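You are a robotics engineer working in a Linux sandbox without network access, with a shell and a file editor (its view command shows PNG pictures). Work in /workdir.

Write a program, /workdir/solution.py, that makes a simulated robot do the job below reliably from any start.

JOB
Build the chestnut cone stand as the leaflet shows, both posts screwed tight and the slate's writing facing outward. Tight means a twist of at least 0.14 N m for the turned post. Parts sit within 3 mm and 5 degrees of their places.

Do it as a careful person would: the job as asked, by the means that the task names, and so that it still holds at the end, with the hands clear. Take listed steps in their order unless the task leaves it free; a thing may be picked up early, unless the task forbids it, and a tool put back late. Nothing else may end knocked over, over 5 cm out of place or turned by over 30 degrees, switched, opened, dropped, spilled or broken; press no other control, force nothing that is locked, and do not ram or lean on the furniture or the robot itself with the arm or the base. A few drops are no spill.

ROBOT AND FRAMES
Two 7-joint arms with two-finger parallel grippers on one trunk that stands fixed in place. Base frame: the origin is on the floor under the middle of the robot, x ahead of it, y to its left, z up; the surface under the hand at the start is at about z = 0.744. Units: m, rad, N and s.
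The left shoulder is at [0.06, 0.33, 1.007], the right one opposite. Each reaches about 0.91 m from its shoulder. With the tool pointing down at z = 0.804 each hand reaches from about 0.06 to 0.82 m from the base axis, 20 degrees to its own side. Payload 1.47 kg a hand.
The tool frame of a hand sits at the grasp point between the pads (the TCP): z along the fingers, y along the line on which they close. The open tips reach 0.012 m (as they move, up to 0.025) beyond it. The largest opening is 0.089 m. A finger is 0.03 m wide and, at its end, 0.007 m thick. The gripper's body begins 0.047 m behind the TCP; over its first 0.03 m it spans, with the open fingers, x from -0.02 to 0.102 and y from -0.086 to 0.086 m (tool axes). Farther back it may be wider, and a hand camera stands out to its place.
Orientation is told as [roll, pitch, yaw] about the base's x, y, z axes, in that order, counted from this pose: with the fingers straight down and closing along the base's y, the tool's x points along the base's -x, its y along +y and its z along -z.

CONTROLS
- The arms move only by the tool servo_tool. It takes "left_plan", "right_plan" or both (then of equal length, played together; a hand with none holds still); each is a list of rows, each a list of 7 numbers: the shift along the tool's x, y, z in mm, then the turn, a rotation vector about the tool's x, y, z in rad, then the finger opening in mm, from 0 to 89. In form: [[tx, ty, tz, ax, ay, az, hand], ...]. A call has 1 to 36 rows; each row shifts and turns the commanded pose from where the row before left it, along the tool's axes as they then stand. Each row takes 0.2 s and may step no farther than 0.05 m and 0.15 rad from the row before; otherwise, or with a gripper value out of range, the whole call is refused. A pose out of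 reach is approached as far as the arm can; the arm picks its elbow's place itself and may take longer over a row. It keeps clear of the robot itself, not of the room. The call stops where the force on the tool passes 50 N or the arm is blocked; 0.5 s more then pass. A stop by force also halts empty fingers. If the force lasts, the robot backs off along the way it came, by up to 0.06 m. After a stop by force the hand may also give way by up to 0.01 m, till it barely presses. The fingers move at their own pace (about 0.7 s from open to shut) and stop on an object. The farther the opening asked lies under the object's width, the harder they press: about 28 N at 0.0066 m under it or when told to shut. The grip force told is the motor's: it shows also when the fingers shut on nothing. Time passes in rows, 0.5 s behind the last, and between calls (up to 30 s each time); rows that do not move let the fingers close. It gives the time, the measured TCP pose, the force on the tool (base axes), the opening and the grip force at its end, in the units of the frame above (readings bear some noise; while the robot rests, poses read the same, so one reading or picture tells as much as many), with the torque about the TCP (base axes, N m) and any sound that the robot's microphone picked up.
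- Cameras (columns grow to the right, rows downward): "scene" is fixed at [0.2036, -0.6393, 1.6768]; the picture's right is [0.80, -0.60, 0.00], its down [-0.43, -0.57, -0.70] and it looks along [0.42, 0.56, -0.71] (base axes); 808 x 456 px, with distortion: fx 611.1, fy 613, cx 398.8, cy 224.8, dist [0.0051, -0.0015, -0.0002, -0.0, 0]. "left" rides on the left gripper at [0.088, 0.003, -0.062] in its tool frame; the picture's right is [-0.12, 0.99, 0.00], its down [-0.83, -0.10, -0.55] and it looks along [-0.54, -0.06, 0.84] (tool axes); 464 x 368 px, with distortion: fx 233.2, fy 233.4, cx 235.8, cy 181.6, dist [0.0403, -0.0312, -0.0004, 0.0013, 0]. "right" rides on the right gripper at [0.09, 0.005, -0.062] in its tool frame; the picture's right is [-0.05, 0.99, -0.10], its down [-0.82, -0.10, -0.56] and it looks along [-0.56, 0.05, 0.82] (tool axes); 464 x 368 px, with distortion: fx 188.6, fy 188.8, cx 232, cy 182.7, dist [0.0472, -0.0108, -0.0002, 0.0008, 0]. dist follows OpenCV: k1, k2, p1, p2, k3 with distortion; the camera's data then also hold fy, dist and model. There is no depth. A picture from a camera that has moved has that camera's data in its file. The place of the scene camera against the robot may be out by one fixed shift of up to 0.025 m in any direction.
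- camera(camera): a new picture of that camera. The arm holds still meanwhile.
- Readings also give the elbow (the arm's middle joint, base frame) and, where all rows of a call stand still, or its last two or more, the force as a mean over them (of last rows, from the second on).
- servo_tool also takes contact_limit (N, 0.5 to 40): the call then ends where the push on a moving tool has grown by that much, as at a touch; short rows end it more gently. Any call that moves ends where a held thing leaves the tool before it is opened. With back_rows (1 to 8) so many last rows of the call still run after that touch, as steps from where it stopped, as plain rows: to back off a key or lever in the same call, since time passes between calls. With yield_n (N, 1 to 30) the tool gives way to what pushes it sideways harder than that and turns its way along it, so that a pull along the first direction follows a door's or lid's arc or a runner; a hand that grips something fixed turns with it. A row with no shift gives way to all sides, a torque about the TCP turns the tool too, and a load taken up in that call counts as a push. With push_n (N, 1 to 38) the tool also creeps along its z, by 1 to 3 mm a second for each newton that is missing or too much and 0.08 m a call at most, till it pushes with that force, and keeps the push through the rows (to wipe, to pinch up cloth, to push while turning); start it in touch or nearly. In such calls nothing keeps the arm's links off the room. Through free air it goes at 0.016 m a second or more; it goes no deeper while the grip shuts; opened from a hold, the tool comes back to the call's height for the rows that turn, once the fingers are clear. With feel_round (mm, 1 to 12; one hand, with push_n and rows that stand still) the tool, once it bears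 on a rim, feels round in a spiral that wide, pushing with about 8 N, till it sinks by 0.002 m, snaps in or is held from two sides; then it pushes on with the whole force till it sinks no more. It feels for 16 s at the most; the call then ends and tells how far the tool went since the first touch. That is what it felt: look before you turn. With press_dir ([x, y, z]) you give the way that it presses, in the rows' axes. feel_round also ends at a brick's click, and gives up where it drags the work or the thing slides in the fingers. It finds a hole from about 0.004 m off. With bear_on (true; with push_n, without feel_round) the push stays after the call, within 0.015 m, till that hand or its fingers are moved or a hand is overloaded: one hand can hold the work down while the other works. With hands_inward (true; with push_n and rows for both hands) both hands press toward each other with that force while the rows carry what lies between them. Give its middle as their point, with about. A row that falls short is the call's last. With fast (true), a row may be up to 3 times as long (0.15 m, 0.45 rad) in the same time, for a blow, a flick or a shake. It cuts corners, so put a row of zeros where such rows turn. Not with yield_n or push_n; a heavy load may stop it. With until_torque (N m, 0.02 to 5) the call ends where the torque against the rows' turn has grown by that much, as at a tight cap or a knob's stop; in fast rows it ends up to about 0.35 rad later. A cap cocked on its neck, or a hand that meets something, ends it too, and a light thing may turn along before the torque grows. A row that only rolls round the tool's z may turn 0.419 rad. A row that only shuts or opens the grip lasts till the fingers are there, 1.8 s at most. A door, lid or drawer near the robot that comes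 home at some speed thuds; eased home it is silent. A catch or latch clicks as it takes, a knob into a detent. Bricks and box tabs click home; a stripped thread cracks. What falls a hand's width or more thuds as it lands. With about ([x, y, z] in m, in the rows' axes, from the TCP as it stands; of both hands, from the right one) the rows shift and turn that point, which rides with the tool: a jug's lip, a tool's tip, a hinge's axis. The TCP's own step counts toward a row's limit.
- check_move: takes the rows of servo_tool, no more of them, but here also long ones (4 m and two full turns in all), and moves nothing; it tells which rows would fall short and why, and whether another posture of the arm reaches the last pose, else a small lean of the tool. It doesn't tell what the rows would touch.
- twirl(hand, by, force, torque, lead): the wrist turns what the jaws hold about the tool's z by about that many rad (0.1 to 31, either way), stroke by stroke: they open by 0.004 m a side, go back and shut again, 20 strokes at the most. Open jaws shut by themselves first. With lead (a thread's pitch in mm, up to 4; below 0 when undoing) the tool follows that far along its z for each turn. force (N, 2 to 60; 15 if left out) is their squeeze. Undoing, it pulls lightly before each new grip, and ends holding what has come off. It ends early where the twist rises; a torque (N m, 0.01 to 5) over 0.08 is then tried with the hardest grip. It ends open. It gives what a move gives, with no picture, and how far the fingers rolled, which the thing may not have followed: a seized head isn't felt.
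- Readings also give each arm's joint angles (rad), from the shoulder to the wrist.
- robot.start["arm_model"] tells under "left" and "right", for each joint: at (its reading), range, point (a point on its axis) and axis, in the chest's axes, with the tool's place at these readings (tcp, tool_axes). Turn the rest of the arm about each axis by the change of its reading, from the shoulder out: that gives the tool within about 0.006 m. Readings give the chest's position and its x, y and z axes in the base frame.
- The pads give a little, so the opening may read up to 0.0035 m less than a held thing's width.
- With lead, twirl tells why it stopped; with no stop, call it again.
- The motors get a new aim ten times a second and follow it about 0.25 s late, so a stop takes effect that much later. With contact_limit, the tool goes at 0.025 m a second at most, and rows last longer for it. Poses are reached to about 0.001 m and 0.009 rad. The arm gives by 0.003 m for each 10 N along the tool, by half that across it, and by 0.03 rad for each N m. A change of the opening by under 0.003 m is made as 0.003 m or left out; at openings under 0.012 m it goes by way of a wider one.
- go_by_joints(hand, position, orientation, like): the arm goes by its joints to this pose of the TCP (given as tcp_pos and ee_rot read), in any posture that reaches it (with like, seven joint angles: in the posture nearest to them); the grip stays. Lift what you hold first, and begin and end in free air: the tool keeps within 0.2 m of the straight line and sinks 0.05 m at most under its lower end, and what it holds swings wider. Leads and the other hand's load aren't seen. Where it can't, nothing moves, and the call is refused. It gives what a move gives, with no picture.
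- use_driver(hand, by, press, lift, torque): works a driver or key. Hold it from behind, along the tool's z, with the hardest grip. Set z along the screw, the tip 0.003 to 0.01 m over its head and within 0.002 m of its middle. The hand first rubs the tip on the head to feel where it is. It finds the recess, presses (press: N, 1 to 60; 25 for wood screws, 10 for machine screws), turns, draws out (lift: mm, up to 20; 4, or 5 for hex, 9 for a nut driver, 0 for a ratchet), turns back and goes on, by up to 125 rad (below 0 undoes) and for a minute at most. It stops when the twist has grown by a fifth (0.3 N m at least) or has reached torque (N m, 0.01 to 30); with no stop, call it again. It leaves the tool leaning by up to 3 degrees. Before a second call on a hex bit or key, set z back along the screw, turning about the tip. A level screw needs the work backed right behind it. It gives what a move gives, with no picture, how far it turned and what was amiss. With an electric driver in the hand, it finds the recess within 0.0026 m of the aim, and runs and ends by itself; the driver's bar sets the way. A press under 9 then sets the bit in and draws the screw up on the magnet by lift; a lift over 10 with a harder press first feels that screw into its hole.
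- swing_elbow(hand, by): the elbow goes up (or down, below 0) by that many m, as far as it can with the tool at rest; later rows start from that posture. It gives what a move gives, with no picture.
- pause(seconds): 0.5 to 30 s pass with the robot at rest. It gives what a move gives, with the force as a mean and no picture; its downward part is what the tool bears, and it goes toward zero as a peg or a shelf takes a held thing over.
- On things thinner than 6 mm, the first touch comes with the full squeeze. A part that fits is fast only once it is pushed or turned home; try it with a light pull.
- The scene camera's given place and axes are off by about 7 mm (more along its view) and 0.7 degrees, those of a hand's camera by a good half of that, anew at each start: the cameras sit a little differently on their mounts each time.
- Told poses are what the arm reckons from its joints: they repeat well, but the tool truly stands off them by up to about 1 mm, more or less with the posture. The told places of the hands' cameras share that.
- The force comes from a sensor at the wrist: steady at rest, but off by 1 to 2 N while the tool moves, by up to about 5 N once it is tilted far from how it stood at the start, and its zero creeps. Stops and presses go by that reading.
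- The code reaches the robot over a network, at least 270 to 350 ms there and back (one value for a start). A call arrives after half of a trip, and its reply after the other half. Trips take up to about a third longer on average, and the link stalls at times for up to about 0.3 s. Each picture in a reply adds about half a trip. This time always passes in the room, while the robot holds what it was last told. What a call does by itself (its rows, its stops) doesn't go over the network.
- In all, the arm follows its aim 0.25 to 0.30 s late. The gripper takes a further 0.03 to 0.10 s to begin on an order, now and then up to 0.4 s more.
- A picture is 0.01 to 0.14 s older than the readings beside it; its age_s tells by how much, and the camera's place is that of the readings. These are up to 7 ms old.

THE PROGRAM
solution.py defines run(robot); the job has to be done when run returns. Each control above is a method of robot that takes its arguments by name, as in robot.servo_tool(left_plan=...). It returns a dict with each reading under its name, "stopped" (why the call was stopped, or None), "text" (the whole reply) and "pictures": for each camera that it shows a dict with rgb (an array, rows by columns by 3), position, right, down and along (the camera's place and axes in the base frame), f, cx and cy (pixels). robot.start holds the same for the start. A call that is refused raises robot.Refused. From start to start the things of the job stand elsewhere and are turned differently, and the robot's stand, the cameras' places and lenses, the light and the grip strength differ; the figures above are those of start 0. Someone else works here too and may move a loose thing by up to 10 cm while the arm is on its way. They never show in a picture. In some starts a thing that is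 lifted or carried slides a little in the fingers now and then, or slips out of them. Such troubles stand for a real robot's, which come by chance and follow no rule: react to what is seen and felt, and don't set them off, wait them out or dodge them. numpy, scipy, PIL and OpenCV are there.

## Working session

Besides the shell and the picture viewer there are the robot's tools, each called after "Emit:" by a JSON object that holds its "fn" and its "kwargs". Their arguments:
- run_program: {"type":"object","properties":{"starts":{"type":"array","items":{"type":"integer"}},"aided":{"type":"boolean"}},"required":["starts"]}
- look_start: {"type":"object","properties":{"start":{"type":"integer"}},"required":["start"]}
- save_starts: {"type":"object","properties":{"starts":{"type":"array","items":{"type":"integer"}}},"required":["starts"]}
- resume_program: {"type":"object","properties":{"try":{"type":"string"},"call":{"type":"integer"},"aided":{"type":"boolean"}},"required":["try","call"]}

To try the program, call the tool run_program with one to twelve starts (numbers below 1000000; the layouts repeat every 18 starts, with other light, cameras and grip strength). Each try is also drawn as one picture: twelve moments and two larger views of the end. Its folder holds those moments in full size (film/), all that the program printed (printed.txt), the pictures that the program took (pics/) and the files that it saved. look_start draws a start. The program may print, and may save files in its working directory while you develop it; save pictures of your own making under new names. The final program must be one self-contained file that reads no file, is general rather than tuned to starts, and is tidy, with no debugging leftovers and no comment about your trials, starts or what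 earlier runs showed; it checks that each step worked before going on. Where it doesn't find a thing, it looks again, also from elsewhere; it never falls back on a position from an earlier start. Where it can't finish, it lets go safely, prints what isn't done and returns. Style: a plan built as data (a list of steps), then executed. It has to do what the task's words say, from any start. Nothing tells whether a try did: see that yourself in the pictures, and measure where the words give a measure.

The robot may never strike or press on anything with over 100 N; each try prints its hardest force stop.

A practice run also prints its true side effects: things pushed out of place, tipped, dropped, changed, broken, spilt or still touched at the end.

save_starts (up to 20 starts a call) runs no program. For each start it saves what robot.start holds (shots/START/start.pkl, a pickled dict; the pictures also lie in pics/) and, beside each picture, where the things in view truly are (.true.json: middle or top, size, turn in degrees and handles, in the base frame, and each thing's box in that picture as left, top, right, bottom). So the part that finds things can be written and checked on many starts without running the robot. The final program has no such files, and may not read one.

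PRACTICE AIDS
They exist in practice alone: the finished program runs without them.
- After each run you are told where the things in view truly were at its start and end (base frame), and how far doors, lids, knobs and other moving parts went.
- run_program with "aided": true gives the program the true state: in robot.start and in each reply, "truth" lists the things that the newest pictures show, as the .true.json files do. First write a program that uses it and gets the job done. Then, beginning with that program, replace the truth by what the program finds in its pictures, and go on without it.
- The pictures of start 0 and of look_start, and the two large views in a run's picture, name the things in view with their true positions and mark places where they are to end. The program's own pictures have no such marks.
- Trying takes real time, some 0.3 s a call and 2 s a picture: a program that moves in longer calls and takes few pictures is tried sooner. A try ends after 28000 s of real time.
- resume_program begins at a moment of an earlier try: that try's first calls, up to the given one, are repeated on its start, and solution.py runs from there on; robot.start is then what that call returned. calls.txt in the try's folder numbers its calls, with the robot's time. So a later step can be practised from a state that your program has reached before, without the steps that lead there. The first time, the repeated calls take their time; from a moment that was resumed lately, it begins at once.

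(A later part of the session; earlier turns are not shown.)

```bash
cd /workdir && git status --short | head && wc -l src/*.py dev/*.py && cat src/a_geometry.py src/b_things.py
```

```text
   202 src/a_geometry.py
   245 src/b_things.py
   273 src/c_vision.py
   229 src/d_arm.py
   209 src/e_scene.py
   317 src/f_handling.py
   371 src/g_steps.py
    17 dev/an1.py
    15 dev/an2.py
    18 dev/an3.py
   143 dev/base.py
    12 dev/build.py
    51 dev/collect.py
    10 dev/ed.py
    97 dev/geo.py
    37 dev/geo2.py
    14 dev/k0.py
    59 dev/lib.py
    72 dev/mock.py
    14 dev/mont.py
     8 dev/t1.py
    12 dev/t2.py
    16 dev/t3.py
    25 dev/t4.py
     7 dev/t5.py
     7 dev/t6.py
     8 dev/t7.py
    11 dev/top.py
   125 dev/tracing.py
     7 dev/truth.py
    10 dev/v1.py
    13 dev/v2.py
    20 dev/v3.py
    20 dev/v4.py
  2694 total
"""Builds the chestnut cone stand: two posts screwed onto the foot, the rail, three cones, the slate.

The hand cameras find the parts by fitting their outlines, a planner chooses grasps and ways that keep
clear of everything else, and each step of the plan is checked before the next one begins.
Lengths are in mm, angles in rad, and a pose is a 4 x 4 matrix in the base frame.
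"""
from collections import Counter, namedtuple
from contextlib import suppress
from itertools import islice, product

import cv2
import numpy as np
from numpy import pi, radians
from numpy.linalg import inv, norm
from scipy import ndimage
from scipy.spatial.distance import cdist
from scipy.spatial.transform import Rotation

X, Y, Z = 0, 1, 2
UP = np.array([0.0, 0.0, 1.0])
DOWN = np.diag([-1.0, 1.0, -1.0, 1.0])  # the tool with its fingers down, closing along y


class Setback(Exception):
    """An action did not work; the step may be tried again."""


# ---------------------------------------------------------------- poses

def unit(v):
    return v / np.maximum(norm(v, axis=-1, keepdims=True), 1e-12)


def wrap(angle):
    return (angle + pi) % (2 * pi) - pi


def circle(count):
    """So many angles, spread evenly round a full turn."""
    return np.arange(count) * 2 * pi / count


def shift(x=0.0, y=0.0, z=0.0):
    pose = np.eye(4)
    pose[:3, 3] = x, y, z
    return pose


def spin(axis, angle, size=3):
    """Rotation matrices about a coordinate axis, one for each angle."""
    i, j = (axis + 1) % 3, (axis + 2) % 3
    out = np.zeros(np.shape(angle) + (size, size)) + np.eye(size)
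    out[..., i, i] = out[..., j, j] = np.cos(angle)
    out[..., j, i] = np.sin(angle)
    out[..., i, j] = -out[..., j, i]
    return out


def turn(axis, angle):
    return spin(axis, angle, 4)


def frame(axes, origin):
    pose = np.zeros(np.shape(axes)[:-2] + (4, 4))
    pose[..., :3, :3], pose[..., :3, 3], pose[..., 3, 3] = axes, origin, 1
    return pose


def nudge(twist):
    """The pose for a shift and a rotation vector, given as six numbers."""
    return frame(Rotation.from_rotvec(twist[..., 3:]).as_matrix(), twist[..., :3])


def twist_of(pose):
    return np.concatenate([pose[..., :3, 3], Rotation.from_matrix(pose[..., :3, :3]).as_rotvec()], -1)


def apart(a, b):
    """The distance and the angle between two poses."""
    twist = twist_of(inv(a) @ b)
    return norm(twist[..., :3], axis=-1), norm(twist[..., 3:], axis=-1)


def place(pose, points):
    """Points of a pose's own frame in its parent frame; the pose may be a stack of poses."""
    return np.asarray(points, float) @ np.swapaxes(pose[..., :3, :3], -1, -2) + pose[..., None, :3, 3]


def line(a, b, step, swing=0.12):
    """Evenly spaced poses that lead straight from a (left out) to b."""
    distance, angle = apart(a, b)
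    count = int(max(distance / step, angle / swing)) + 1
    return a @ nudge(np.outer(np.arange(1, count + 1) / count, twist_of(inv(a) @ b)))


def grid(*axes):
    return np.array(list(product(*axes)), float)


# ---------------------------------------------------------------- the arm's shape

UPPER_ARM = np.array([52.5, 0.0, 293.0])
FOREARM = np.array([-77.5, 0.0, 342.5])
WRIST_TO_TOOL = np.array([-76.0, 0.0, 246.8])
JOINT_LOW = np.array([-2.0, -1.6, -2.2, 0.5, -2.95, 0.12, -2.98])  # elbow up, wrist never flipped
JOINT_HIGH = np.array([2.0, 1.95, 2.2, 2.9, 2.95, 2.7, 2.98])
OPEN = 89.0
FINGER_HALF_WIDTH = 15.0


def tip_length(width):
    """How far the fingertips reach beyond the grasp point at this opening."""
    return np.sqrt(55.0 ** 2 - (width / 2 - 9) ** 2) - 29.7


def hand_balls(width):
    """The gripper with its camera as balls (x, y, z, radius) in the tool frame."""
    y, z = width / 2, tip_length(width)
    finger = np.vstack([
        grid([-11.5, -4, 4, 11.5], [y + 3.5], z - np.array([3.5, 11, 19, 27, 35]), [3.5]),
        grid([-8, 8], [y + 9], [z - 45], [8]),
        grid([-7, 7], [y + 18], [z - 54], [8]),
        grid([-6, 6], [y + 26], [z - 62], [9]),
        grid([-7, 7], [y / 2 + 15], [z / 2 - 61], [10]),
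        [[0, 0.65 * y + 34, 0.65 * z - 73, 11], [0, 0.3 * y + 37, 0.3 * z - 83, 12],
         [0, 10, -66, 20], [0, 30, -91, 21], [0, 14, -115, 33]]])
    body = [[0, 0, -90, 23], [0, 0, -145, 41], [0, 0, -180, 45], [0, 0, -215, 45], [0, 0, -247, 50],
            [-42, 0, -122, 27], [-42, 0, -150, 27], [97, 0, -73, 27], [68, 0, -105, 14], [50, 0, -125, 14]]
    return np.vstack([finger, finger * [1, -1, 1, 1], body])


class Kinematics:
    """Forward and inverse kinematics of one seven-joint arm."""

    def __init__(self, side):
        self.shoulder = np.array([60.0, 330.0 * side, 1007.0])
        self.signs = np.array([-side, 1, -side, 1, -side, 1, -side], float)

    def links(self, joints):
        """The frames of elbow, wrist and tool."""
        q = np.moveaxis(joints * self.signs, -1, 0)
        upper = spin(Z, q[0]) @ spin(Y, q[1]) @ spin(Z, q[2])
        fore = upper @ spin(Y, q[3])
        hand = fore @ spin(Z, q[4]) @ spin(Y, q[5])
        elbow = self.shoulder + upper @ UPPER_ARM
        wrist = elbow + fore @ FOREARM
        return frame(fore, elbow), frame(hand, wrist), frame(hand @ spin(Z, q[6] + pi), wrist + hand @ WRIST_TO_TOOL)

    def tool(self, joints):
        return self.links(joints)[2]

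    def link_balls(self, joints):
        """Centres and radii of balls that cover forearm and wrist."""
        elbow, wrist, _ = self.links(joints)
        fore = place(elbow, [[0, 0, 0], [-60, 0, 50], [-77, 0, 120], [-77, 0, 190], [-77, 0, 265]])
        hand = place(wrist, [[0, -32, 0], [0, 32, 0], [-45, -32, 0], [-45, 32, 0]])
        return np.concatenate([fore, hand], -2), np.array([85, 70, 52, 55, 65, 52, 52, 52, 52.0])

    def postures(self, pose):
        """Joint angles that reach a pose, sampled over the last joint."""
        q7 = np.linspace(-2.85, 2.85, 96)
        hand = pose[:3, :3] @ spin(Z, -pi - q7)
        wrist = pose[:3, 3] - hand @ WRIST_TO_TOOL - self.shoulder
        a, b = norm(UPPER_ARM), norm(FOREARM)
        cos4 = ((wrist ** 2).sum(1) - a * a - b * b) / (2 * a * b)
        if cos4.min() >= 1:
            return np.empty((0, 7))
        q4 = np.arccos(np.clip(cos4, -1, 1)) + np.arcsin(UPPER_ARM[X] / a) - np.arcsin(FOREARM[X] / b)
        in_fore, in_hand = spin(Y, -q4) @ UPPER_ARM + FOREARM, np.einsum('nji,nj->ni', hand, wrist)
        sin5 = -in_hand[:, Y] / in_fore[:, X]
        keep = np.flatnonzero((abs(cos4) < 1) & (abs(sin5) < 1))
        q5 = wrap(np.r_[np.arcsin(sin5[keep]), pi - np.arcsin(sin5[keep])])
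        q7, hand, q4, in_fore, in_hand = (v[np.r_[keep, keep]] for v in (q7, hand, q4, in_fore, in_hand))
        q6 = wrap(np.arctan2(in_fore[:, X] * np.cos(q5), in_fore[:, Z]) - np.arctan2(in_hand[:, X], in_hand[:, Z]))
        upper = hand @ (spin(Y, q4) @ spin(Z, q5) @ spin(Y, q6)).swapaxes(1, 2)
        q1, q3 = np.arctan2(upper[:, 1, 2], upper[:, 0, 2]), np.arctan2(upper[:, 2, 1], -upper[:, 2, 0])
        q2 = np.arccos(np.clip(upper[:, 2, 2], -1, 1))
        joints = np.r_[np.c_[q1, q2, q3, q4, q5, q6, q7],
                       np.c_[wrap(q1 + pi), -q2, wrap(q3 + pi), q4, q5, q6, q7]] * self.signs
        return joints[((joints > JOINT_LOW + 0.1) & (joints < JOINT_HIGH - 0.1)).all(1)]

    def track(self, joints, poses):
        """The postures that the servo takes along these poses, or None where it would not get through."""
        scale, path = np.array([1e-3] * 3 + [1] * 3), []
        for pose in poses:
            for _ in range(8):
                tools = self.tool(joints + np.vstack([np.zeros(7), 1e-5 * np.eye(7)]))
                twists = twist_of(inv(tools[0]) @ np.concatenate([tools[1:], pose[None]])) * scale
                if norm(twists[7]) < 3e-4:
                    break
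                step = np.linalg.pinv(twists[:7].T * 1e5) @ twists[7]
                joints = joints + step * min(1, 0.15 / abs(step).max())
            else:
                return None
            path.append(joints)


def awkwardness(joints):
    """How far postures are from easy ones: elbow up, not stretched out, no joint near its limit."""
    room = np.minimum(joints - JOINT_LOW, JOINT_HIGH - joints)
    return (joints ** 2) @ [0.1, 0, 0.5, 0, 0.03, 0, 0.01] + 5 * (np.maximum(0.45 - room, 0) ** 2).sum(-1)


# ---------------------------------------------------------------- shapes and outlines

WARM, DARK, STONE, YELLOW = range(4)  # tones: wood, paper or brass; slate or shadow; marble; brass


def box_distance(points, length, width, height):
    beyond = abs(points - [0, 0, height / 2]) - np.array([length, width, height]) / 2
    return norm(np.maximum(beyond, 0), axis=-1) + np.minimum(beyond.max(-1), 0)


def round_distance(points, low, high, low_radius, high_radius):
    radius = np.interp(points[..., Z], [low, high], [low_radius, high_radius])
    side = np.hypot(points[..., X], points[..., Y]) - radius
    end = abs(points[..., Z] - (low + high) / 2) - (high - low) / 2
    return np.hypot(np.maximum(side, 0), np.maximum(end, 0)) + np.minimum(np.maximum(side, end), 0)


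def edge(points, tangents, outward, tone, shown):
    """Outline rows: a point, the edge's direction, the way out of the thing, its tone, and whether it shows."""
    rows = np.zeros((len(points), 11))
    rows[:, :3], rows[:, 3:6], rows[:, 6:9], rows[:, 9], rows[:, 10] = points, tangents, outward, tone, shown
    return rows


def box_outline(eye, sizes, tone, origin=(0, 0, 0), top_face=False):
    """The silhouette of a box that stands on its origin, or else the rim of its top."""
    half, rows = np.array(sizes) / 2, []
    for along, a, b in product((X, Y, Z), (-1, 1), (-1, 1)):
        first, second = a * np.eye(3)[(along + 1) % 3], b * np.eye(3)[(along + 2) % 3]
        count = max(4, int(sizes[along] ** 0.55))
        points = origin + half * (UP + first + second + np.outer(np.linspace(-1, 1, count + 2)[1:-1], np.eye(3)[along]))
        shown = (first + second)[Z] > 0 if top_face else ((eye - points) @ first) * ((eye - points) @ second) < 0
        rows.append(edge(points, np.eye(3)[along], first + second, tone, shown))
    return np.vstack(rows)


def ring_outline(centre, radius, count, side=1):
    """A level circle that is warm inside (side 1) or outside (side -1)."""
    out = spin(Z, circle(count))[:, :, X]
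    return edge(centre + radius * out, np.cross(UP, out), side * out, WARM, True)


def round_outline(eye, low, high, low_radius, high_radius, count, ends=()):
    """The silhouette of a tapered rod, with that of its lower (-1) or upper (1) end."""
    slope, rows = (high_radius - low_radius) / (high - low), []
    height = np.linspace(low, high, count + 2)[1:-1]
    radius = low_radius + slope * (height - low)
    spread = np.arccos(np.clip((low_radius + slope * (eye[Z] - low)) / max(np.hypot(*eye[:2]), 1e-6), -1, 1))
    for side in (-1, 1):
        out = spin(Z, np.arctan2(eye[Y], eye[X]) + side * spread)[:, X]
        rows.append(edge(np.outer(radius, out) + np.outer(height, UP), UP + slope * out, out, WARM, 0 < spread < pi))
    for end in ends:
        ring = ring_outline(UP * high, high_radius, 28) if end > 0 else ring_outline(UP * low, low_radius, 28)
        sight, wall = eye - ring[:, :3], ring[:, 6:9] - slope * UP
        ring[:, 10] = (sight * wall).sum(1) * sight[:, Z] * end < 0
        ring[:, 6:9] = wall + end * UP
        rows.append(ring)
    return np.vstack(rows)


# ---------------------------------------------------------------- the things on the table

CELL = 4.0
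TABLE_X, TABLE_Y = np.arange(240, 1041, CELL), np.arange(-720, 721, CELL)  # where the parts are looked for


class Thing:
    """A thing with a pose. Its shape is given at nominal size; all parts of a kit share one scale."""
    tone = WARM
    rests = [np.eye(4)]  # how it can lie on the table
    middle = np.zeros(3)
    seats = []  # where things of this kind belong, in the foot's frame

    def __init__(self, scale):
        self.scale = scale
        self.base, self.seat = None, np.eye(4)  # the thing that it is fitted to, if any, and its pose on that

    @property
    def pose(self):
        return self.base.pose @ self.sized(self.seat) if self.base else self.seat

    @pose.setter
    def pose(self, pose):
        self.base, self.seat = None, pose

    def sized(self, pose):
        return frame(pose[:3, :3], pose[:3, 3] * self.scale)

    def point(self, x, y, z):
        return place(self.pose, [np.array([x, y, z]) * self.scale])[0]

    @property
    def centre(self):
        return self.point(*self.middle)

    def distance(self, points):
        return self.scale * self.solid((points - self.pose[:3, 3]) @ (self.pose[:3, :3] / self.scale))

    def probes(self, rest):
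        """Rows (x, y, z, tone, weight) that tell where the resting thing is (weight > 0) and is not."""
        level = place(rest, [self.middle])[0, Z]
        points = grid(np.arange(-180, 181, 4), np.arange(-60, 61, 4), [level])
        depth = self.solid(place(inv(rest), points))
        groups = [(points[depth < -2], 1), (points[(depth > 4) & (depth < 9)], -1)]
        picked = [(group[np.linspace(0, len(group) - 1, 47).astype(int)], sign) for group, sign in groups]
        return np.vstack([np.c_[group, np.tile([self.tone, sign / 47], (47, 1))] for group, sign in picked])


class Foot(Thing):
    name = 'foot'
    tone = STONE
    middle = np.array([0, 0, 24.0])

    def solid(self, p):
        studs = round_distance(np.stack([abs(p[..., X]) - 145, p[..., Y] - 15, p[..., Z]], -1), 24, 32, 3, 3)
        return np.minimum(box_distance(p, 340, 115, 24), studs)

    def outline(self, eye):
        return np.vstack([box_outline(eye, (340, 115, 24), STONE, top_face=True)]
                         + [ring_outline([x, 15, 24], 11.5, 16) for x in (-80, 0, 80)])

    def probes(self, rest):
        return np.vstack([grid([-84, -76, -4, 4, 76, 84], [11, 19], [24], [WARM], [0.4 / 12]),
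                          grid(range(-56, 57, 16), [-40], [24], [DARK], [0.1 / 8]),
                          grid(range(-150, 151, 50), [-48, -15, 46], [24], [STONE], [0.5 / 21]),
                          grid(range(-150, 151, 60), [-75, 75], [24], [STONE], [-0.4 / 12]),
                          grid([-192, 192], [-30, 30], [24], [STONE], [-0.1 / 4])])


class Post(Thing):
    """Its origin is at the brass end, and z leads to the peg."""
    name = 'post'
    middle = np.array([0, 0, 50.0])
    seats = [shift(x, 15, 24) for x in (-145, 145)]
    rests = [shift(-50, 0, 12.8) @ turn(Y, radians(90.6)), np.eye(4)]
    balls = np.vstack([grid([0], [0], range(10, 80, 13), [14]), [0, 0, 97, 7]])

    def solid(self, p):
        return np.minimum(round_distance(p, 0, 85, 12.5, 12), round_distance(p, 80, 103, 5, 5))

    def outline(self, eye):
        rows = [round_outline(eye, 0, 12, 12.9, 12.9, 3, [-1]), round_outline(eye, 27, 42, 11, 11.7, 3),
                round_outline(eye, 42, 83.6, 11.7, 11.6, 10, [1]), round_outline(eye, 91, 101, 5.2, 4.6, 3)]
        peg_stands_out = np.hypot(*eye[:2]) > 1.1 * abs(eye[Z] - 95)
        return np.vstack(rows if peg_stands_out else rows[:-1])

    def probes(self, rest):
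        ends = place(rest, grid([0], [-4, 4], [4, 8, 83, 95]))
        ends[:, Z] = ends[:, Z].mean()
        return np.vstack([super().probes(rest), np.c_[ends, [YELLOW] * 8, [0.15, 0.15, -0.15, -0.15] * 2]])


class Rail(Thing):
    name = 'rail'
    middle = np.array([0, 0, 6.0])
    seats = [shift(0, 15, 109)]
    balls = grid(np.linspace(-158, 158, 15), [-22, 22], [6], [9])

    def solid(self, p):
        hole = np.hypot(p[..., X] - 80 * np.clip(np.round(p[..., X] / 80), -1, 1), p[..., Y])
        return np.maximum(box_distance(p, 330, 58, 12), 22.7 - hole)

    def outline(self, eye):
        rows = [box_outline(eye, (330, 58, 12), WARM)]
        for x, face in product((-80, 0, 80), (-1, 1)):
            ring = ring_outline([x, 0, 6 + 6 * face], 22.7, 16, -1)
            sight = eye - ring[:, :3]
            through = ring[:, :3] - sight * (12 * face / sight[:, [Z]])
            ring[:, 10] = np.hypot(through[:, X] - x, through[:, Y]) < 22.7
            rows.append(ring)
        return np.vstack(rows)


class Cone(Thing):
    """Its origin is at the tip, and z leads to the mouth."""
    name = 'cone'
    middle = np.array([0, 0, 100.0])
    seats = [shift(x, 15, 10) for x in (-80, 0, 80)]
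    rests = [shift(-100, 0, 1.5) @ turn(Y, radians(80.2))]
    balls = np.array([[0, 0, z, 3 + 0.18 * z] for z in (2, 12, 25, 42, 62, 85, 112, 140, 150)])

    @staticmethod
    def radius(height):
        return np.interp(height, [0, 160], [2, 30])

    def solid(self, p):
        return round_distance(p, 0, 160, 2, 30)

    def outline(self, eye):
        return round_outline(eye, 0, 160, 2.4, 29.7, 24, [1])


class Slate(Thing):
    """Its origin is in the middle of its lower edge; once it is read, the writing is on the side of -y."""
    name = 'slate'
    tone = DARK
    middle = np.array([0, 0, 30.0])
    seats = [shift(0, -40, 12)]
    rests = [shift(0, 30, 3.5) @ turn(X, pi / 2)]
    balls = grid(np.linspace(-60, 60, 7), [0], [5, 30, 55], [8])

    def solid(self, p):
        return box_distance(p, 130, 7, 60)

    def outline(self, eye):
        return box_outline(eye, (130, 7, 60), DARK)


class Holder(Thing):
    name = 'slate holder'
    middle = np.array([0, 0, 8.0])
    groove = shift(z=6)

    def solid(self, p):
        return box_distance(p, 150, 50, 16)

    def outline(self, eye):
        return box_outline(eye, (150, 50, 16), WARM)

    def probes(self, rest):
        """The holder is looked for with the slate in it."""
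        return np.vstack([super().probes(rest), grid(range(-54, 55, 12), [0], [40], [DARK], [0.06])])


class Room:
    """What the arms keep off besides the parts: the table, whatever stands behind them, the robot's trunk."""

    def __init__(self):
        self.table = 744.0
        self.front = np.full(len(TABLE_Y), TABLE_X[0])  # for each y, from where to where the table top was seen
        self.back = np.full(len(TABLE_Y), 820.0)

    def distance(self, points):
        x, y, height = points[..., X], points[..., Y], points[..., Z] - self.table
        behind = np.maximum(np.interp(y, TABLE_Y, self.back) + 0.25 * height - x, height - 300)
        trunk = np.maximum(np.hypot(x - 60, abs(y) - 330) - 120, height - 450)
        return np.minimum.reduce([height + 4, behind, trunk, np.hypot(x + 40, y) - 100])


def gap(obstacles, centres, radii):
    """The least distance from each set of balls to the obstacles."""
    far = np.full(centres.shape[:-2], 1e3)
    return np.min([far] + [(obstacle.distance(centres) - radii).min(-1) for obstacle in obstacles], 0)bash: git: command not found
```

```bash
cd /workdir && cat src/c_vision.py
```

```text
# ---------------------------------------------------------------- seeing

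def camera_pose(picture):
    axes = Rotation.from_matrix(np.c_[picture['right'], picture['down'], picture['along']]).as_matrix()
    return frame(axes, 1000 * np.array(picture['position']))


def sample(image, pixels):
    """Reads an image at an array of (column, row) places."""
    spots = np.float32(pixels).reshape(len(pixels), -1, 2)
    return cv2.remap(image, spots, None, cv2.INTER_LINEAR).reshape(pixels.shape[:-1] + image.shape[2:])


class Camera:
    """A hand camera: how it sits on the tool, how that is to be corrected, and the table's colour in it."""

    def __init__(self, picture, tool):
        self.gaze = inv(tool) @ camera_pose(picture) @ turn(X, radians(13))  # the middle of the part without fingers
        self.correction = np.eye(4)
        self.tint = None


class View:
    """One picture as maps of the tones, with the arms' balls as a screen in front of it."""

    def __init__(self, picture, camera, centres, radii):
        self.camera, self.told = camera, camera_pose(picture)
        self.focal, self.axis = np.array([picture['f'], picture['fy']]), np.array([picture['cx'], picture['cy']])
        self.distortion = picture['dist']
        rgb = cv2.GaussianBlur(np.float32(picture['rgb']), (0, 0), 0.6) + 0.1
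        if camera.tint is None:
            camera.tint = np.median((rgb / rgb.mean(2, keepdims=True))[40:230, 80:-80], (0, 1))
        self.rgb = rgb / camera.tint
        red, green, blue = cv2.split(self.rgb)
        self.warmth = (red - blue) / (red + blue + 15)
        self.light = self.rgb.max(2) / np.percentile(self.rgb, 60).astype(np.float32)
        warm = np.clip((self.warmth - 0.09) / 0.12, 0, 1)
        self.tones = np.dstack([warm, np.clip((0.8 - self.light) / 0.2, 0, 1) * (1 - warm),
                                np.clip((self.warmth - 0.015) / 0.03, 0, 1) * (1 - warm),
                                np.clip((green - blue) / np.maximum(red - blue, 1) - 0.3, 0, 1) * warm])
        self.screen = np.zeros(warm.shape, np.float32)
        self.screen[4:-4, 4:-4] = 1e4
        pixels, depth = self.project(centres)
        stretch = norm(centres - self.eye, axis=1) / np.maximum(depth, 1)
        for i in np.argsort(-depth):
            if depth[i] > radii[i] + 10 and stretch[i] < 2:
                size, (u, v) = 2 * self.focal[0] * (radii[i] + 2) / depth[i] + 5, pixels[i] - self.axis
                shape = (pixels[i].tolist(), (size * stretch[i], size), np.degrees(np.arctan2(v, u)))
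                cv2.ellipse(self.screen, shape, float(depth[i] - radii[i]), -1)

    @property
    def eye(self):
        return (self.told @ self.camera.correction)[:3, 3]

    def project(self, points):
        """Pixels and depths of points."""
        pose = self.told @ self.camera.correction
        local = (points - pose[:3, 3]) @ pose[:3, :3]
        flat = local[..., :2] / np.maximum(local[..., 2:], 1)
        k1, k2, p1, p2, _ = self.distortion
        square = np.minimum((flat ** 2).sum(-1, keepdims=True), 2.5)
        gain = 1 + k1 * square + k2 * square ** 2 + 2 * np.clip(flat, -2, 2) @ [[p2], [p1]]
        return (flat * gain + square * [p2, p1]) * self.focal + self.axis, local[..., Z]

    def shows(self, points):
        """Which points lie in the picture and are not behind an arm."""
        pixels, depth = self.project(points)
        return (depth > 30) & (depth < sample(self.screen, np.round(pixels)))

    def zoom(self, thing):
        """Pixels to the mm at a thing's distance."""
        return self.focal[0] / max(norm(thing.centre - self.eye), 100)

    def outline(self, thing):
        rows = thing.outline(place(inv(thing.pose), [self.eye])[0] / thing.scale)
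        return rows[rows[:, 10] > 0]

    def pixels(self, thing, points):
        return self.project(place(thing.pose, np.asarray(points) * thing.scale))[0]

    def crossings(self, thing, rows):
        """The pixels of outline rows, and the directions in the picture that lead out of the thing there."""
        pixels = self.pixels(thing, rows[:, :3])
        along, out = (self.pixels(thing, rows[:, :3] + 0.1 * way) - pixels for way in (rows[:, 3:6], rows[:, 6:9]))
        across = unit(along) @ [[0, 1], [-1, 0]]
        return pixels, across * np.sign((across * out).sum(1, keepdims=True))

    def match(self, thing, others, reach):
        """Looks across the thing's outline, so many pixels each way, for the edges that belong to it."""
        rows = self.outline(thing)
        points = place(thing.pose, rows[:, :3] * thing.scale)
        keep = self.shows(points) if len(rows) else np.zeros(0, bool)
        if keep.any():
            others = [other for other in others if other is not thing and other.distance(thing.centre) < 260]
            sight = unit(self.eye - points)
            keep &= ~meets(others, points, sight)
            keep &= ~meets([other for other in others if other.tone == thing.tone], points, -sight)
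        if not keep.any():
            return None
        rows, tone = rows[keep], rows[keep, 9].astype(int)
        pixels, across = self.crossings(thing, rows)
        steps = np.arange(-reach - 2, reach + 2.1, 0.5)
        strength = self.edge_strength(pixels[:, None] + across[:, None] * steps[:, None], tone)
        offset, peak = nearest_peak(strength, steps[2:-2], reach)
        return Match(rows[:, :3], tone, pixels + across * offset[:, None], across, offset, peak > 0.3)

    def edge_strength(self, lines, tone):
        """Along lines that lead out of a thing: how much each place looks like the end of its tone."""
        def fall(values):
            return cv2.GaussianBlur(values[:, :-4] - values[:, 4:], (5, 1), 0.8)
        tones, light = sample(self.tones, lines), sample(self.light, lines)
        stone = np.hypot(4 * fall(np.log(light + 0.05)), 20 * fall(np.minimum(sample(self.warmth, lines), 0.08)))
        dark = -3 * fall(light) * (tones[:, :-4, DARK] > 0.2)
        return np.choose(tone[:, None], [fall(tones[..., WARM]), dark, stone])


Match = namedtuple('Match', 'points tone pixels across offset found')


def nearest_peak(strength, steps, reach):
    """For each row, the place and height of a strong peak near the middle."""
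    rows = np.arange(len(strength))
    at = (strength * np.exp(-0.5 * (steps / reach) ** 2)).argmax(1)
    for _ in range(3):
        at = np.clip(at, 1, len(steps) - 2)
        before, peak, after = around = strength[rows, at + np.array([[-1], [0], [1]])]
        fine = steps[at] + 0.25 * np.clip((after - before) / np.maximum(2 * peak - before - after, 1e-6), -1, 1)
        at += around.argmax(0) - 1
    return fine, peak


def meets(things, points, directions):
    """Which rays run into one of the things within a hand's length."""
    length, hit = np.full(len(points), 1.0), np.zeros(len(points), bool)
    for _ in range(12 if things else 0):
        free = np.min([thing.distance(points + length[:, None] * directions) for thing in things], 0)
        hit |= free < 0.5 + 0.01 * length
        length = np.minimum(length + np.maximum(free, 4), 170)
    return hit


def adjust(update, spread, things, views, others, reaches, slack=1.0):
    """Finds the numbers with which update() lays the things' outlines on the edges in the views.

    More numbers take up how far blur lets each tone swell and, as slack allows, how far each view is off.
    """
    def misfit(trial):
        update(trial[:count] * spread)
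        swell, errors = 0.2 * trial[count:count + 3], dict(zip(views, trial[count + 3:].reshape(-1, 3)))
        misses = [np.zeros(0)]
        for view, thing, m in matches:
            error = slack * errors[view] * np.hypot([0.3, 0.3, 0.2], view.zoom(thing) * np.array([0.6, 0.6, 0.3]))
            miss = ((view.pixels(thing, m.points) + error[:2] - m.pixels) * m.across).sum(1) + swell[m.tone] + error[2]
            misses.append(miss[m.found] / max(slack * view.zoom(thing), 1))
        return np.concatenate(misses)
    count = len(spread)
    numbers = np.zeros(count + 3 + 3 * len(views))
    identity = np.eye(len(numbers))
    for reach in reaches:
        matches = [(view, thing, m) for view, thing in product(views, things) if (m := view.match(thing, others, reach))]
        miss, step = misfit(numbers), 0 * numbers
        slopes = np.array([misfit(numbers + 1e-3 * row) - miss for row in identity]) * 1e3
        for _ in range(5):
            weighted = slopes / (0.25 + ((miss + step @ slopes) / reach) ** 2) / (1 + slack)
            step = -np.linalg.solve(weighted @ slopes.T + identity, weighted @ miss + numbers)
        numbers = numbers + step
        update(numbers[:count] * spread)


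def fit(thing, views, others, spread=(8, 8, 0, 0, 0, 0.1), pivot=None, reaches=(9, 6, 3, 2, 1.5)):
    """Moves a thing onto its outline; spread tells how free it is to shift along and turn about the pivot's axes."""
    pivot, free = shift(*thing.centre) if pivot is None else pivot, np.flatnonzero(spread)
    start = inv(pivot) @ thing.pose

    def update(numbers):
        thing.pose = pivot @ nudge(numbers @ np.eye(6)[free]) @ start
    riders = [other for other in others if other.base is thing and isinstance(thing, Holder)]
    adjust(update, np.array(spread)[free], [thing] + riders, views, others, reaches)
    return agreement(thing, views, others)


def agreement(thing, views, others, within=1.6):
    """The share of the thing's outline that is found where it should be, and how many points were looked at."""
    hits = count = 0
    for view in views:
        limit = within * max(0.7 * view.zoom(thing), 1)
        if match := view.match(thing, others, limit + 1):
            hits, count = hits + (match.found & (abs(match.offset) < limit)).sum(), count + len(match.found)
    return hits / (count + 2), count


def support(thing, poses, views):
    """For each of many poses near the thing's own, how many points of its outline would lie on edges."""
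    total = 0
    for view in views:
        rows = view.outline(thing)
        across = view.crossings(thing, rows)[1] * max(1.5 * view.zoom(thing), 2)
        points = place(poses, rows[:, :3] * thing.scale)
        pixels = view.project(points)[0]
        inside, outside = (sample(view.tones, pixels + side * across)[..., thing.tone] for side in (-1, 1))
        total = total + np.where(view.shows(points), inside - 0.7 * outside, 0.5).sum(1)
    return total


def from_above(views, layers, height, masks=None):
    """Lays pictures on the level plane at this height; steep, near views count most. Gives sums and weights."""
    points = np.stack(np.meshgrid(TABLE_X, TABLE_Y, height, indexing='ij'), -1)[:, :, 0]
    total = weights = 0
    for i, (view, layer) in enumerate(zip(views, layers)):
        pixels, length = view.project(points)[0], norm(view.eye - points, axis=-1)
        weight = view.shows(points) * ((view.eye[Z] - height) / length) ** 6 * (400 / length) ** 2
        weight = np.float32(weight * (sample(masks[i], pixels) if masks else 1))[..., None]
        total, weights = total + weight * np.atleast_3d(sample(layer, pixels)), weights + weight
    return total, weights


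def table_extent(views, level):
    """For each y, the least and the greatest x at which the bare table top shows."""
    layers = [np.float32((view.warmth < 0.025) & (view.light > 0.3)) for view in views]
    total, weights = from_above(views, layers, level)
    labels = ndimage.label(ndimage.binary_opening((total > 0.5 * weights + 1e-4)[..., 0], np.ones((4, 4))))[0]
    bare = labels == 1 + np.bincount(labels.ravel(), minlength=2)[1:].argmax()
    limits = [np.where(bare, sign * TABLE_X[:, None], sign * 600).max(0) for sign in (-1, 1)]
    front, back = [ndimage.minimum_filter1d(ndimage.maximum_filter1d(limit, 41), 51) for limit in limits]
    return -front, back


def unexplained(view, known):
    """A mask of the picture without the known things."""
    mask = np.ones(view.light.shape, np.float32)
    for thing in known:
        pixels, depth = view.project(place(thing.pose, view.outline(thing)[:, :3] * thing.scale))
        if len(depth) and depth.min() > 30 and thing.tone != STONE:
            cv2.fillConvexPoly(mask, cv2.convexHull(np.int32(pixels)), 0)
    return cv2.erode(mask, np.ones((5, 5)))


def guesses(thing, rest, level, views, known, back, count=3):
    """The likeliest poses of a thing that rests on a level, as pairs of score and pose."""
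    probes, pad = thing.probes(rest), 60
    masks, maps = [unexplained(view, known) for view in views], {}
    for height in set(probes[:, Z]):
        total, weights = from_above(views, [view.tones for view in views], level + height * thing.scale, masks)
        tones = (total + 0.3 * 0.002) / (weights + 0.002)
        maps[height] = [np.pad(tones[..., tone], pad) for tone in (WARM, DARK, STONE, YELLOW)]
    found, rows, columns = [], len(TABLE_X), len(TABLE_Y)
    for yaw in circle(90):
        score = np.float32(TABLE_X[:, None] > back) * -1
        cells = np.round(place(turn(Z, yaw), probes[:, :3] * thing.scale) / CELL).astype(int) + pad
        for (i, j, _), (_, _, height, tone, weight) in zip(cells, probes.tolist()):
            score += weight * maps[height][int(tone)][i:i + rows, j:j + columns]
        i, j = np.unravel_index(score.argmax(), score.shape)
        found.append((score[i, j], shift(TABLE_X[i], TABLE_Y[j], level) @ turn(Z, yaw) @ thing.sized(rest)))
    best = []
    for score, pose in sorted(found, key=lambda guess: -guess[0]):
        if len(best) < count and all(np.hypot(*apart(pose, other) / np.array([80, 0.8])) > 1 for _, other in best):
            best.append((score, pose))
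    return best


def calibrate(foot, views, others):
    """Fits the foot's pose and scale together with the cameras' seats on their hands."""
    cameras = list({view.camera: None for view in views})
    pose, scale, seats = foot.pose, foot.scale, [camera.correction for camera in cameras]

    def update(numbers):
        foot.pose, foot.scale = shift(*numbers[:3]) @ pose @ turn(Z, numbers[3]), scale + numbers[4]
        for camera, seat, twist in zip(cameras, seats, numbers[5:].reshape(-1, 6)):
            camera.correction = seat @ nudge(twist)
    spread = np.array([20, 20, 20, 0.1, 0.1] + [6, 6, 6, 0.012, 0.012, 0.012] * len(cameras))
    adjust(update, spread, [foot], views, others, (12, 9, 6, 4, 2, 1.5, 1.5), slack=0)
```

```bash
cd /workdir && cat src/d_arm.py
```

```text
# ---------------------------------------------------------------- moving an arm

JOINT_WEIGHT = np.array([1.0, 1.0, 0.8, 0.8, 0.5, 0.5, 0.3])


def travel(a, b):
    return norm((a - b) * JOINT_WEIGHT, axis=-1)


def fill_in(way, step):
    """Postures along the straight pieces of a way, its start left out."""
    pieces = [np.linspace(a, b, int(travel(a, b) / step) + 2)[1:] for a, b in zip(way, way[1:])]
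    return np.vstack(pieces)


class Link:
    """The robot, with its newest readings."""

    def __init__(self, robot):
        self.robot, self.reading = robot, robot.start

    def call(self, control, **arguments):
        try:
            reply = getattr(self.robot, control)(**arguments)
        except self.robot.Refused as refusal:
            raise Setback(f'{control} was refused: {refusal}') from refusal
        self.reading = {**self.reading, **reply}
        return reply


class Arm(Kinematics):
    """One arm: its readings, its ways round the obstacles, and what it holds."""

    def __init__(self, name, side, link, scene):
        super().__init__(side)
        self.name, self.link, self.scene = name, link, scene
        self.home = np.array([-0.75, -0.35, 0.0, 1.95, 0.0, 1.35, 0.0])
        self.camera = Camera(link.reading['pictures'][name], self.pose)
        self.opening = OPEN
        self.aim = self.pose  # the commanded pose, from which the servo's rows go on
        self.held = self.hold = None  # the thing in the fingers, and its pose in the tool frame
        self.claim = []  # postures that it is about to go through
        self.shunned = []  # postures that it could not get to

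    def read(self, key):
        return np.array(self.link.reading[f'{self.name}_{key}'], float)

    @property
    def pose(self):
        return frame(Rotation.from_euler('xyz', self.read('ee_rot')).as_matrix(), 1000 * self.read('tcp_pos')) @ DOWN

    @property
    def joints(self):
        return self.read('joint angles')

    @property
    def width(self):
        return 1000 * float(self.read('gripper_width'))

    @property
    def squeeze(self):
        return float(self.read('finger_force'))

    # -- planning

    def tool_balls(self, width=None, load=None):
        """The hand's balls, with those of a load (a thing and its pose in the tool frame)."""
        balls = hand_balls(self.width if width is None else width)
        thing, hold = load or (self.held, self.hold)
        if thing:
            own = thing.balls * thing.scale
            balls = np.vstack([balls, np.c_[place(hold, own[:, :3]), own[:, 3]]])
        return balls

    def body(self, joints, balls):
        centres, radii = self.link_balls(joints)
        return np.concatenate([centres, place(self.tool(joints), balls[:, :3])], -2), np.r_[radii, balls[:, 3]]

    def distance(self, points):
        centres, radii = self.body(np.array([self.joints, *self.claim]), self.tool_balls())
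        nearest = [(cdist(points.reshape(-1, 3), each) - radii).min(1) for each in centres]
        return np.min(nearest, 0).reshape(points.shape[:-1]) - 15

    @property
    def other(self):
        return next(arm for arm in self.scene.arms if arm is not self)

    def obstacles(self, *besides):
        """The things to keep clear of. The other arm counts only with a load; without one it is parked first."""
        things = [thing for thing in self.scene.things if thing not in (self.held, *besides)]
        return things + [self.other] * bool(self.other.held)

    def clearance(self, joints, balls, obstacles):
        """How near the arm comes to the obstacles and, from its wrist on, to the room."""
        centres, radii = self.body(joints, balls)
        return np.minimum(gap(obstacles, centres, radii), gap([self.scene.room], centres[..., 5:, :], radii[5:]))

    def posture(self, pose, near):
        """The cost and the joint angles of an easy posture for a pose, not far from a given one."""
        joints = self.postures(pose)
        if not len(joints):
            return np.inf, None
        cost = awkwardness(joints) + 0.3 * travel(joints, near)
        cost += sum(4 * np.exp(-(travel(joints, bad) / 0.3) ** 2) for bad in self.shunned)
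        return cost.min(), joints[cost.argmin()]

    def servo_path(self, joints, poses):
        """The postures along these poses, or None if the servo would come near a limit or fall short."""
        path = self.track(joints, poses)
        low, high = np.minimum(JOINT_LOW, joints - 0.02), np.maximum(JOINT_HIGH, joints + 0.02)
        return path if path is not None and (path > low).all() and (path < high).all() else None

    def routes(self, start, goal, balls, obstacles, tries=120):
        """Yields lists of postures between which straight joint moves lead from start to goal in free air."""
        ends = self.clearance(np.array([start, goal]), balls, obstacles) - 2
        chance = np.random.default_rng(0)
        for attempt in range(tries):
            rise = (0.08 * attempt if attempt < 7 else chance.uniform(0.1, 0.6)) * np.array([0, -1, 0, 0, 0, 0.6, 0])
            spread = np.clip(0.01 * (attempt - 6), 0, 0.3)
            shares = [0.05, 0.95] if attempt < 7 else np.sort(chance.beta(0.5, 0.5, (2, 7)), 0)
            vias = [np.clip(start + share * (goal - start) + rise + chance.normal(0, spread, 7),
                            JOINT_LOW + 0.15, JOINT_HIGH - 0.15) for share in shares]
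            way = [start, *vias, goal] if attempt else [start, goal]
            path = fill_in(way, 0.025)
            margin = np.minimum(ends[0] + 80 * travel(path, start), ends[1] + 80 * travel(path, goal))
            if all((self.clearance(path[part], balls, obstacles) > np.minimum(margin[part], 30)).all()
                   for part in (slice(None, None, 5), slice(None))):
                yield way

    def poses_along(self, way):
        poses = [self.tool(way[0])]
        for pose in self.tool(fill_in(way, 0.05)):
            poses.extend(line(poses[-1], pose, 40.0, 0.13))
        return np.array(poses[1:])

    def carriage(self, start, goal, balls, obstacles, onward):
        """Poses by which the servo brings a load to a posture, and its postures along the onward poses; or None."""
        for way in islice(self.routes(start, goal, balls, obstacles, 60), 4):
            poses = self.poses_along(way)
            path = self.servo_path(start, np.concatenate([poses, onward]))
            if path is not None and gap(obstacles, *self.link_balls(path)).min() > 0:
                return poses, path[len(poses):]
        return None

    # -- moving

    def command(self, control, **arguments):
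        """Calls a control that moves the arm; tells why it stopped early, if it did."""
        stopped = self.link.call(control, **arguments)['stopped']
        if stopped or control != 'servo_tool':
            self.aim = self.pose
        if self.held and (self.squeeze < 1.5 or self.width < 2):
            lost, self.held = self.held, None
            self.scene.things.remove(lost)
            raise Setback(f'the {lost.name} slipped out of the fingers')
        return stopped

    def follow(self, poses, **options):
        """Takes the tool through the poses, a row for each."""
        for first in range(0, len(poses), 36):
            chunk = np.concatenate([self.aim[None], poses[first:first + 36]])
            twists = twist_of(inv(chunk[:-1]) @ chunk[1:])
            rows = np.c_[twists, np.full(len(twists), self.opening)].tolist()
            self.aim = chunk[-1]
            stopped = self.command('servo_tool', **{f'{self.name}_plan': rows}, **options)
            if stopped:
                return stopped
        return None

    def sweep(self, poses):
        """Takes the tool through poses in free air."""
        stopped = self.follow(poses)
        if stopped or apart(self.pose, poses[-1])[0] > 6:
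            self.aim = self.pose
            self.shunned.append(self.joints)
            raise Setback(f'the {self.name} hand did not get through: {stopped or "it fell short"}')

    def move(self, pose, step=20.0):
        self.sweep(line(self.aim, pose, step))

    def touch(self, pose, force=3.0, step=3.0):
        """A slow straight move that ends at a touch; tells whether it touched."""
        return bool(self.follow(line(self.aim, pose, step), contact_limit=force))

    def grip(self, opening):
        before, self.opening = self.opening, float(np.clip(opening, 0, OPEN))
        if self.opening != before:
            self.follow(self.aim[None])

    def go(self, goal):
        """Goes round the obstacles to a posture, with the hand empty."""
        way = next(self.routes(self.joints, goal, self.tool_balls(), self.obstacles() + [self.other]), None)
        if way is None:
            raise Setback(f'there is no free way for the {self.name} arm')
        self.claim = []
        try:
            for joints in fill_in(way, 1.2):
                self.go_straight(joints)
        except Setback:
            self.shunned.append(goal)
            raise

    def go_straight(self, joints):
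        """A move by the joints or, where the robot refuses that, by the servo along the same way."""
        pose = self.tool(joints)
        orientation = Rotation.from_matrix((pose @ DOWN)[:3, :3]).as_euler('xyz')
        try:
            stopped = self.command('go_by_joints', hand=self.name, position=(pose[:3, 3] / 1000).tolist(),
                                   orientation=orientation.tolist(), like=joints.tolist())
        except Setback:
            return self.sweep(self.poses_along([self.joints, joints]))
        if stopped:
            raise Setback(f'the {self.name} arm was stopped: {stopped}')
        self.aim = pose

    @property
    def parked(self):
        return apart(self.pose, self.tool(self.home))[0] < 20

    def park(self):
        if not self.held and not self.parked:
            self.go(self.home)

    def look(self):
        picture = self.link.call('camera', camera=self.name)['pictures'][self.name]
        bodies = [arm.body(arm.joints, hand_balls(arm.width)) for arm in self.scene.arms]
        return View(picture, self.camera, *map(np.concatenate, zip(*bodies)))
```

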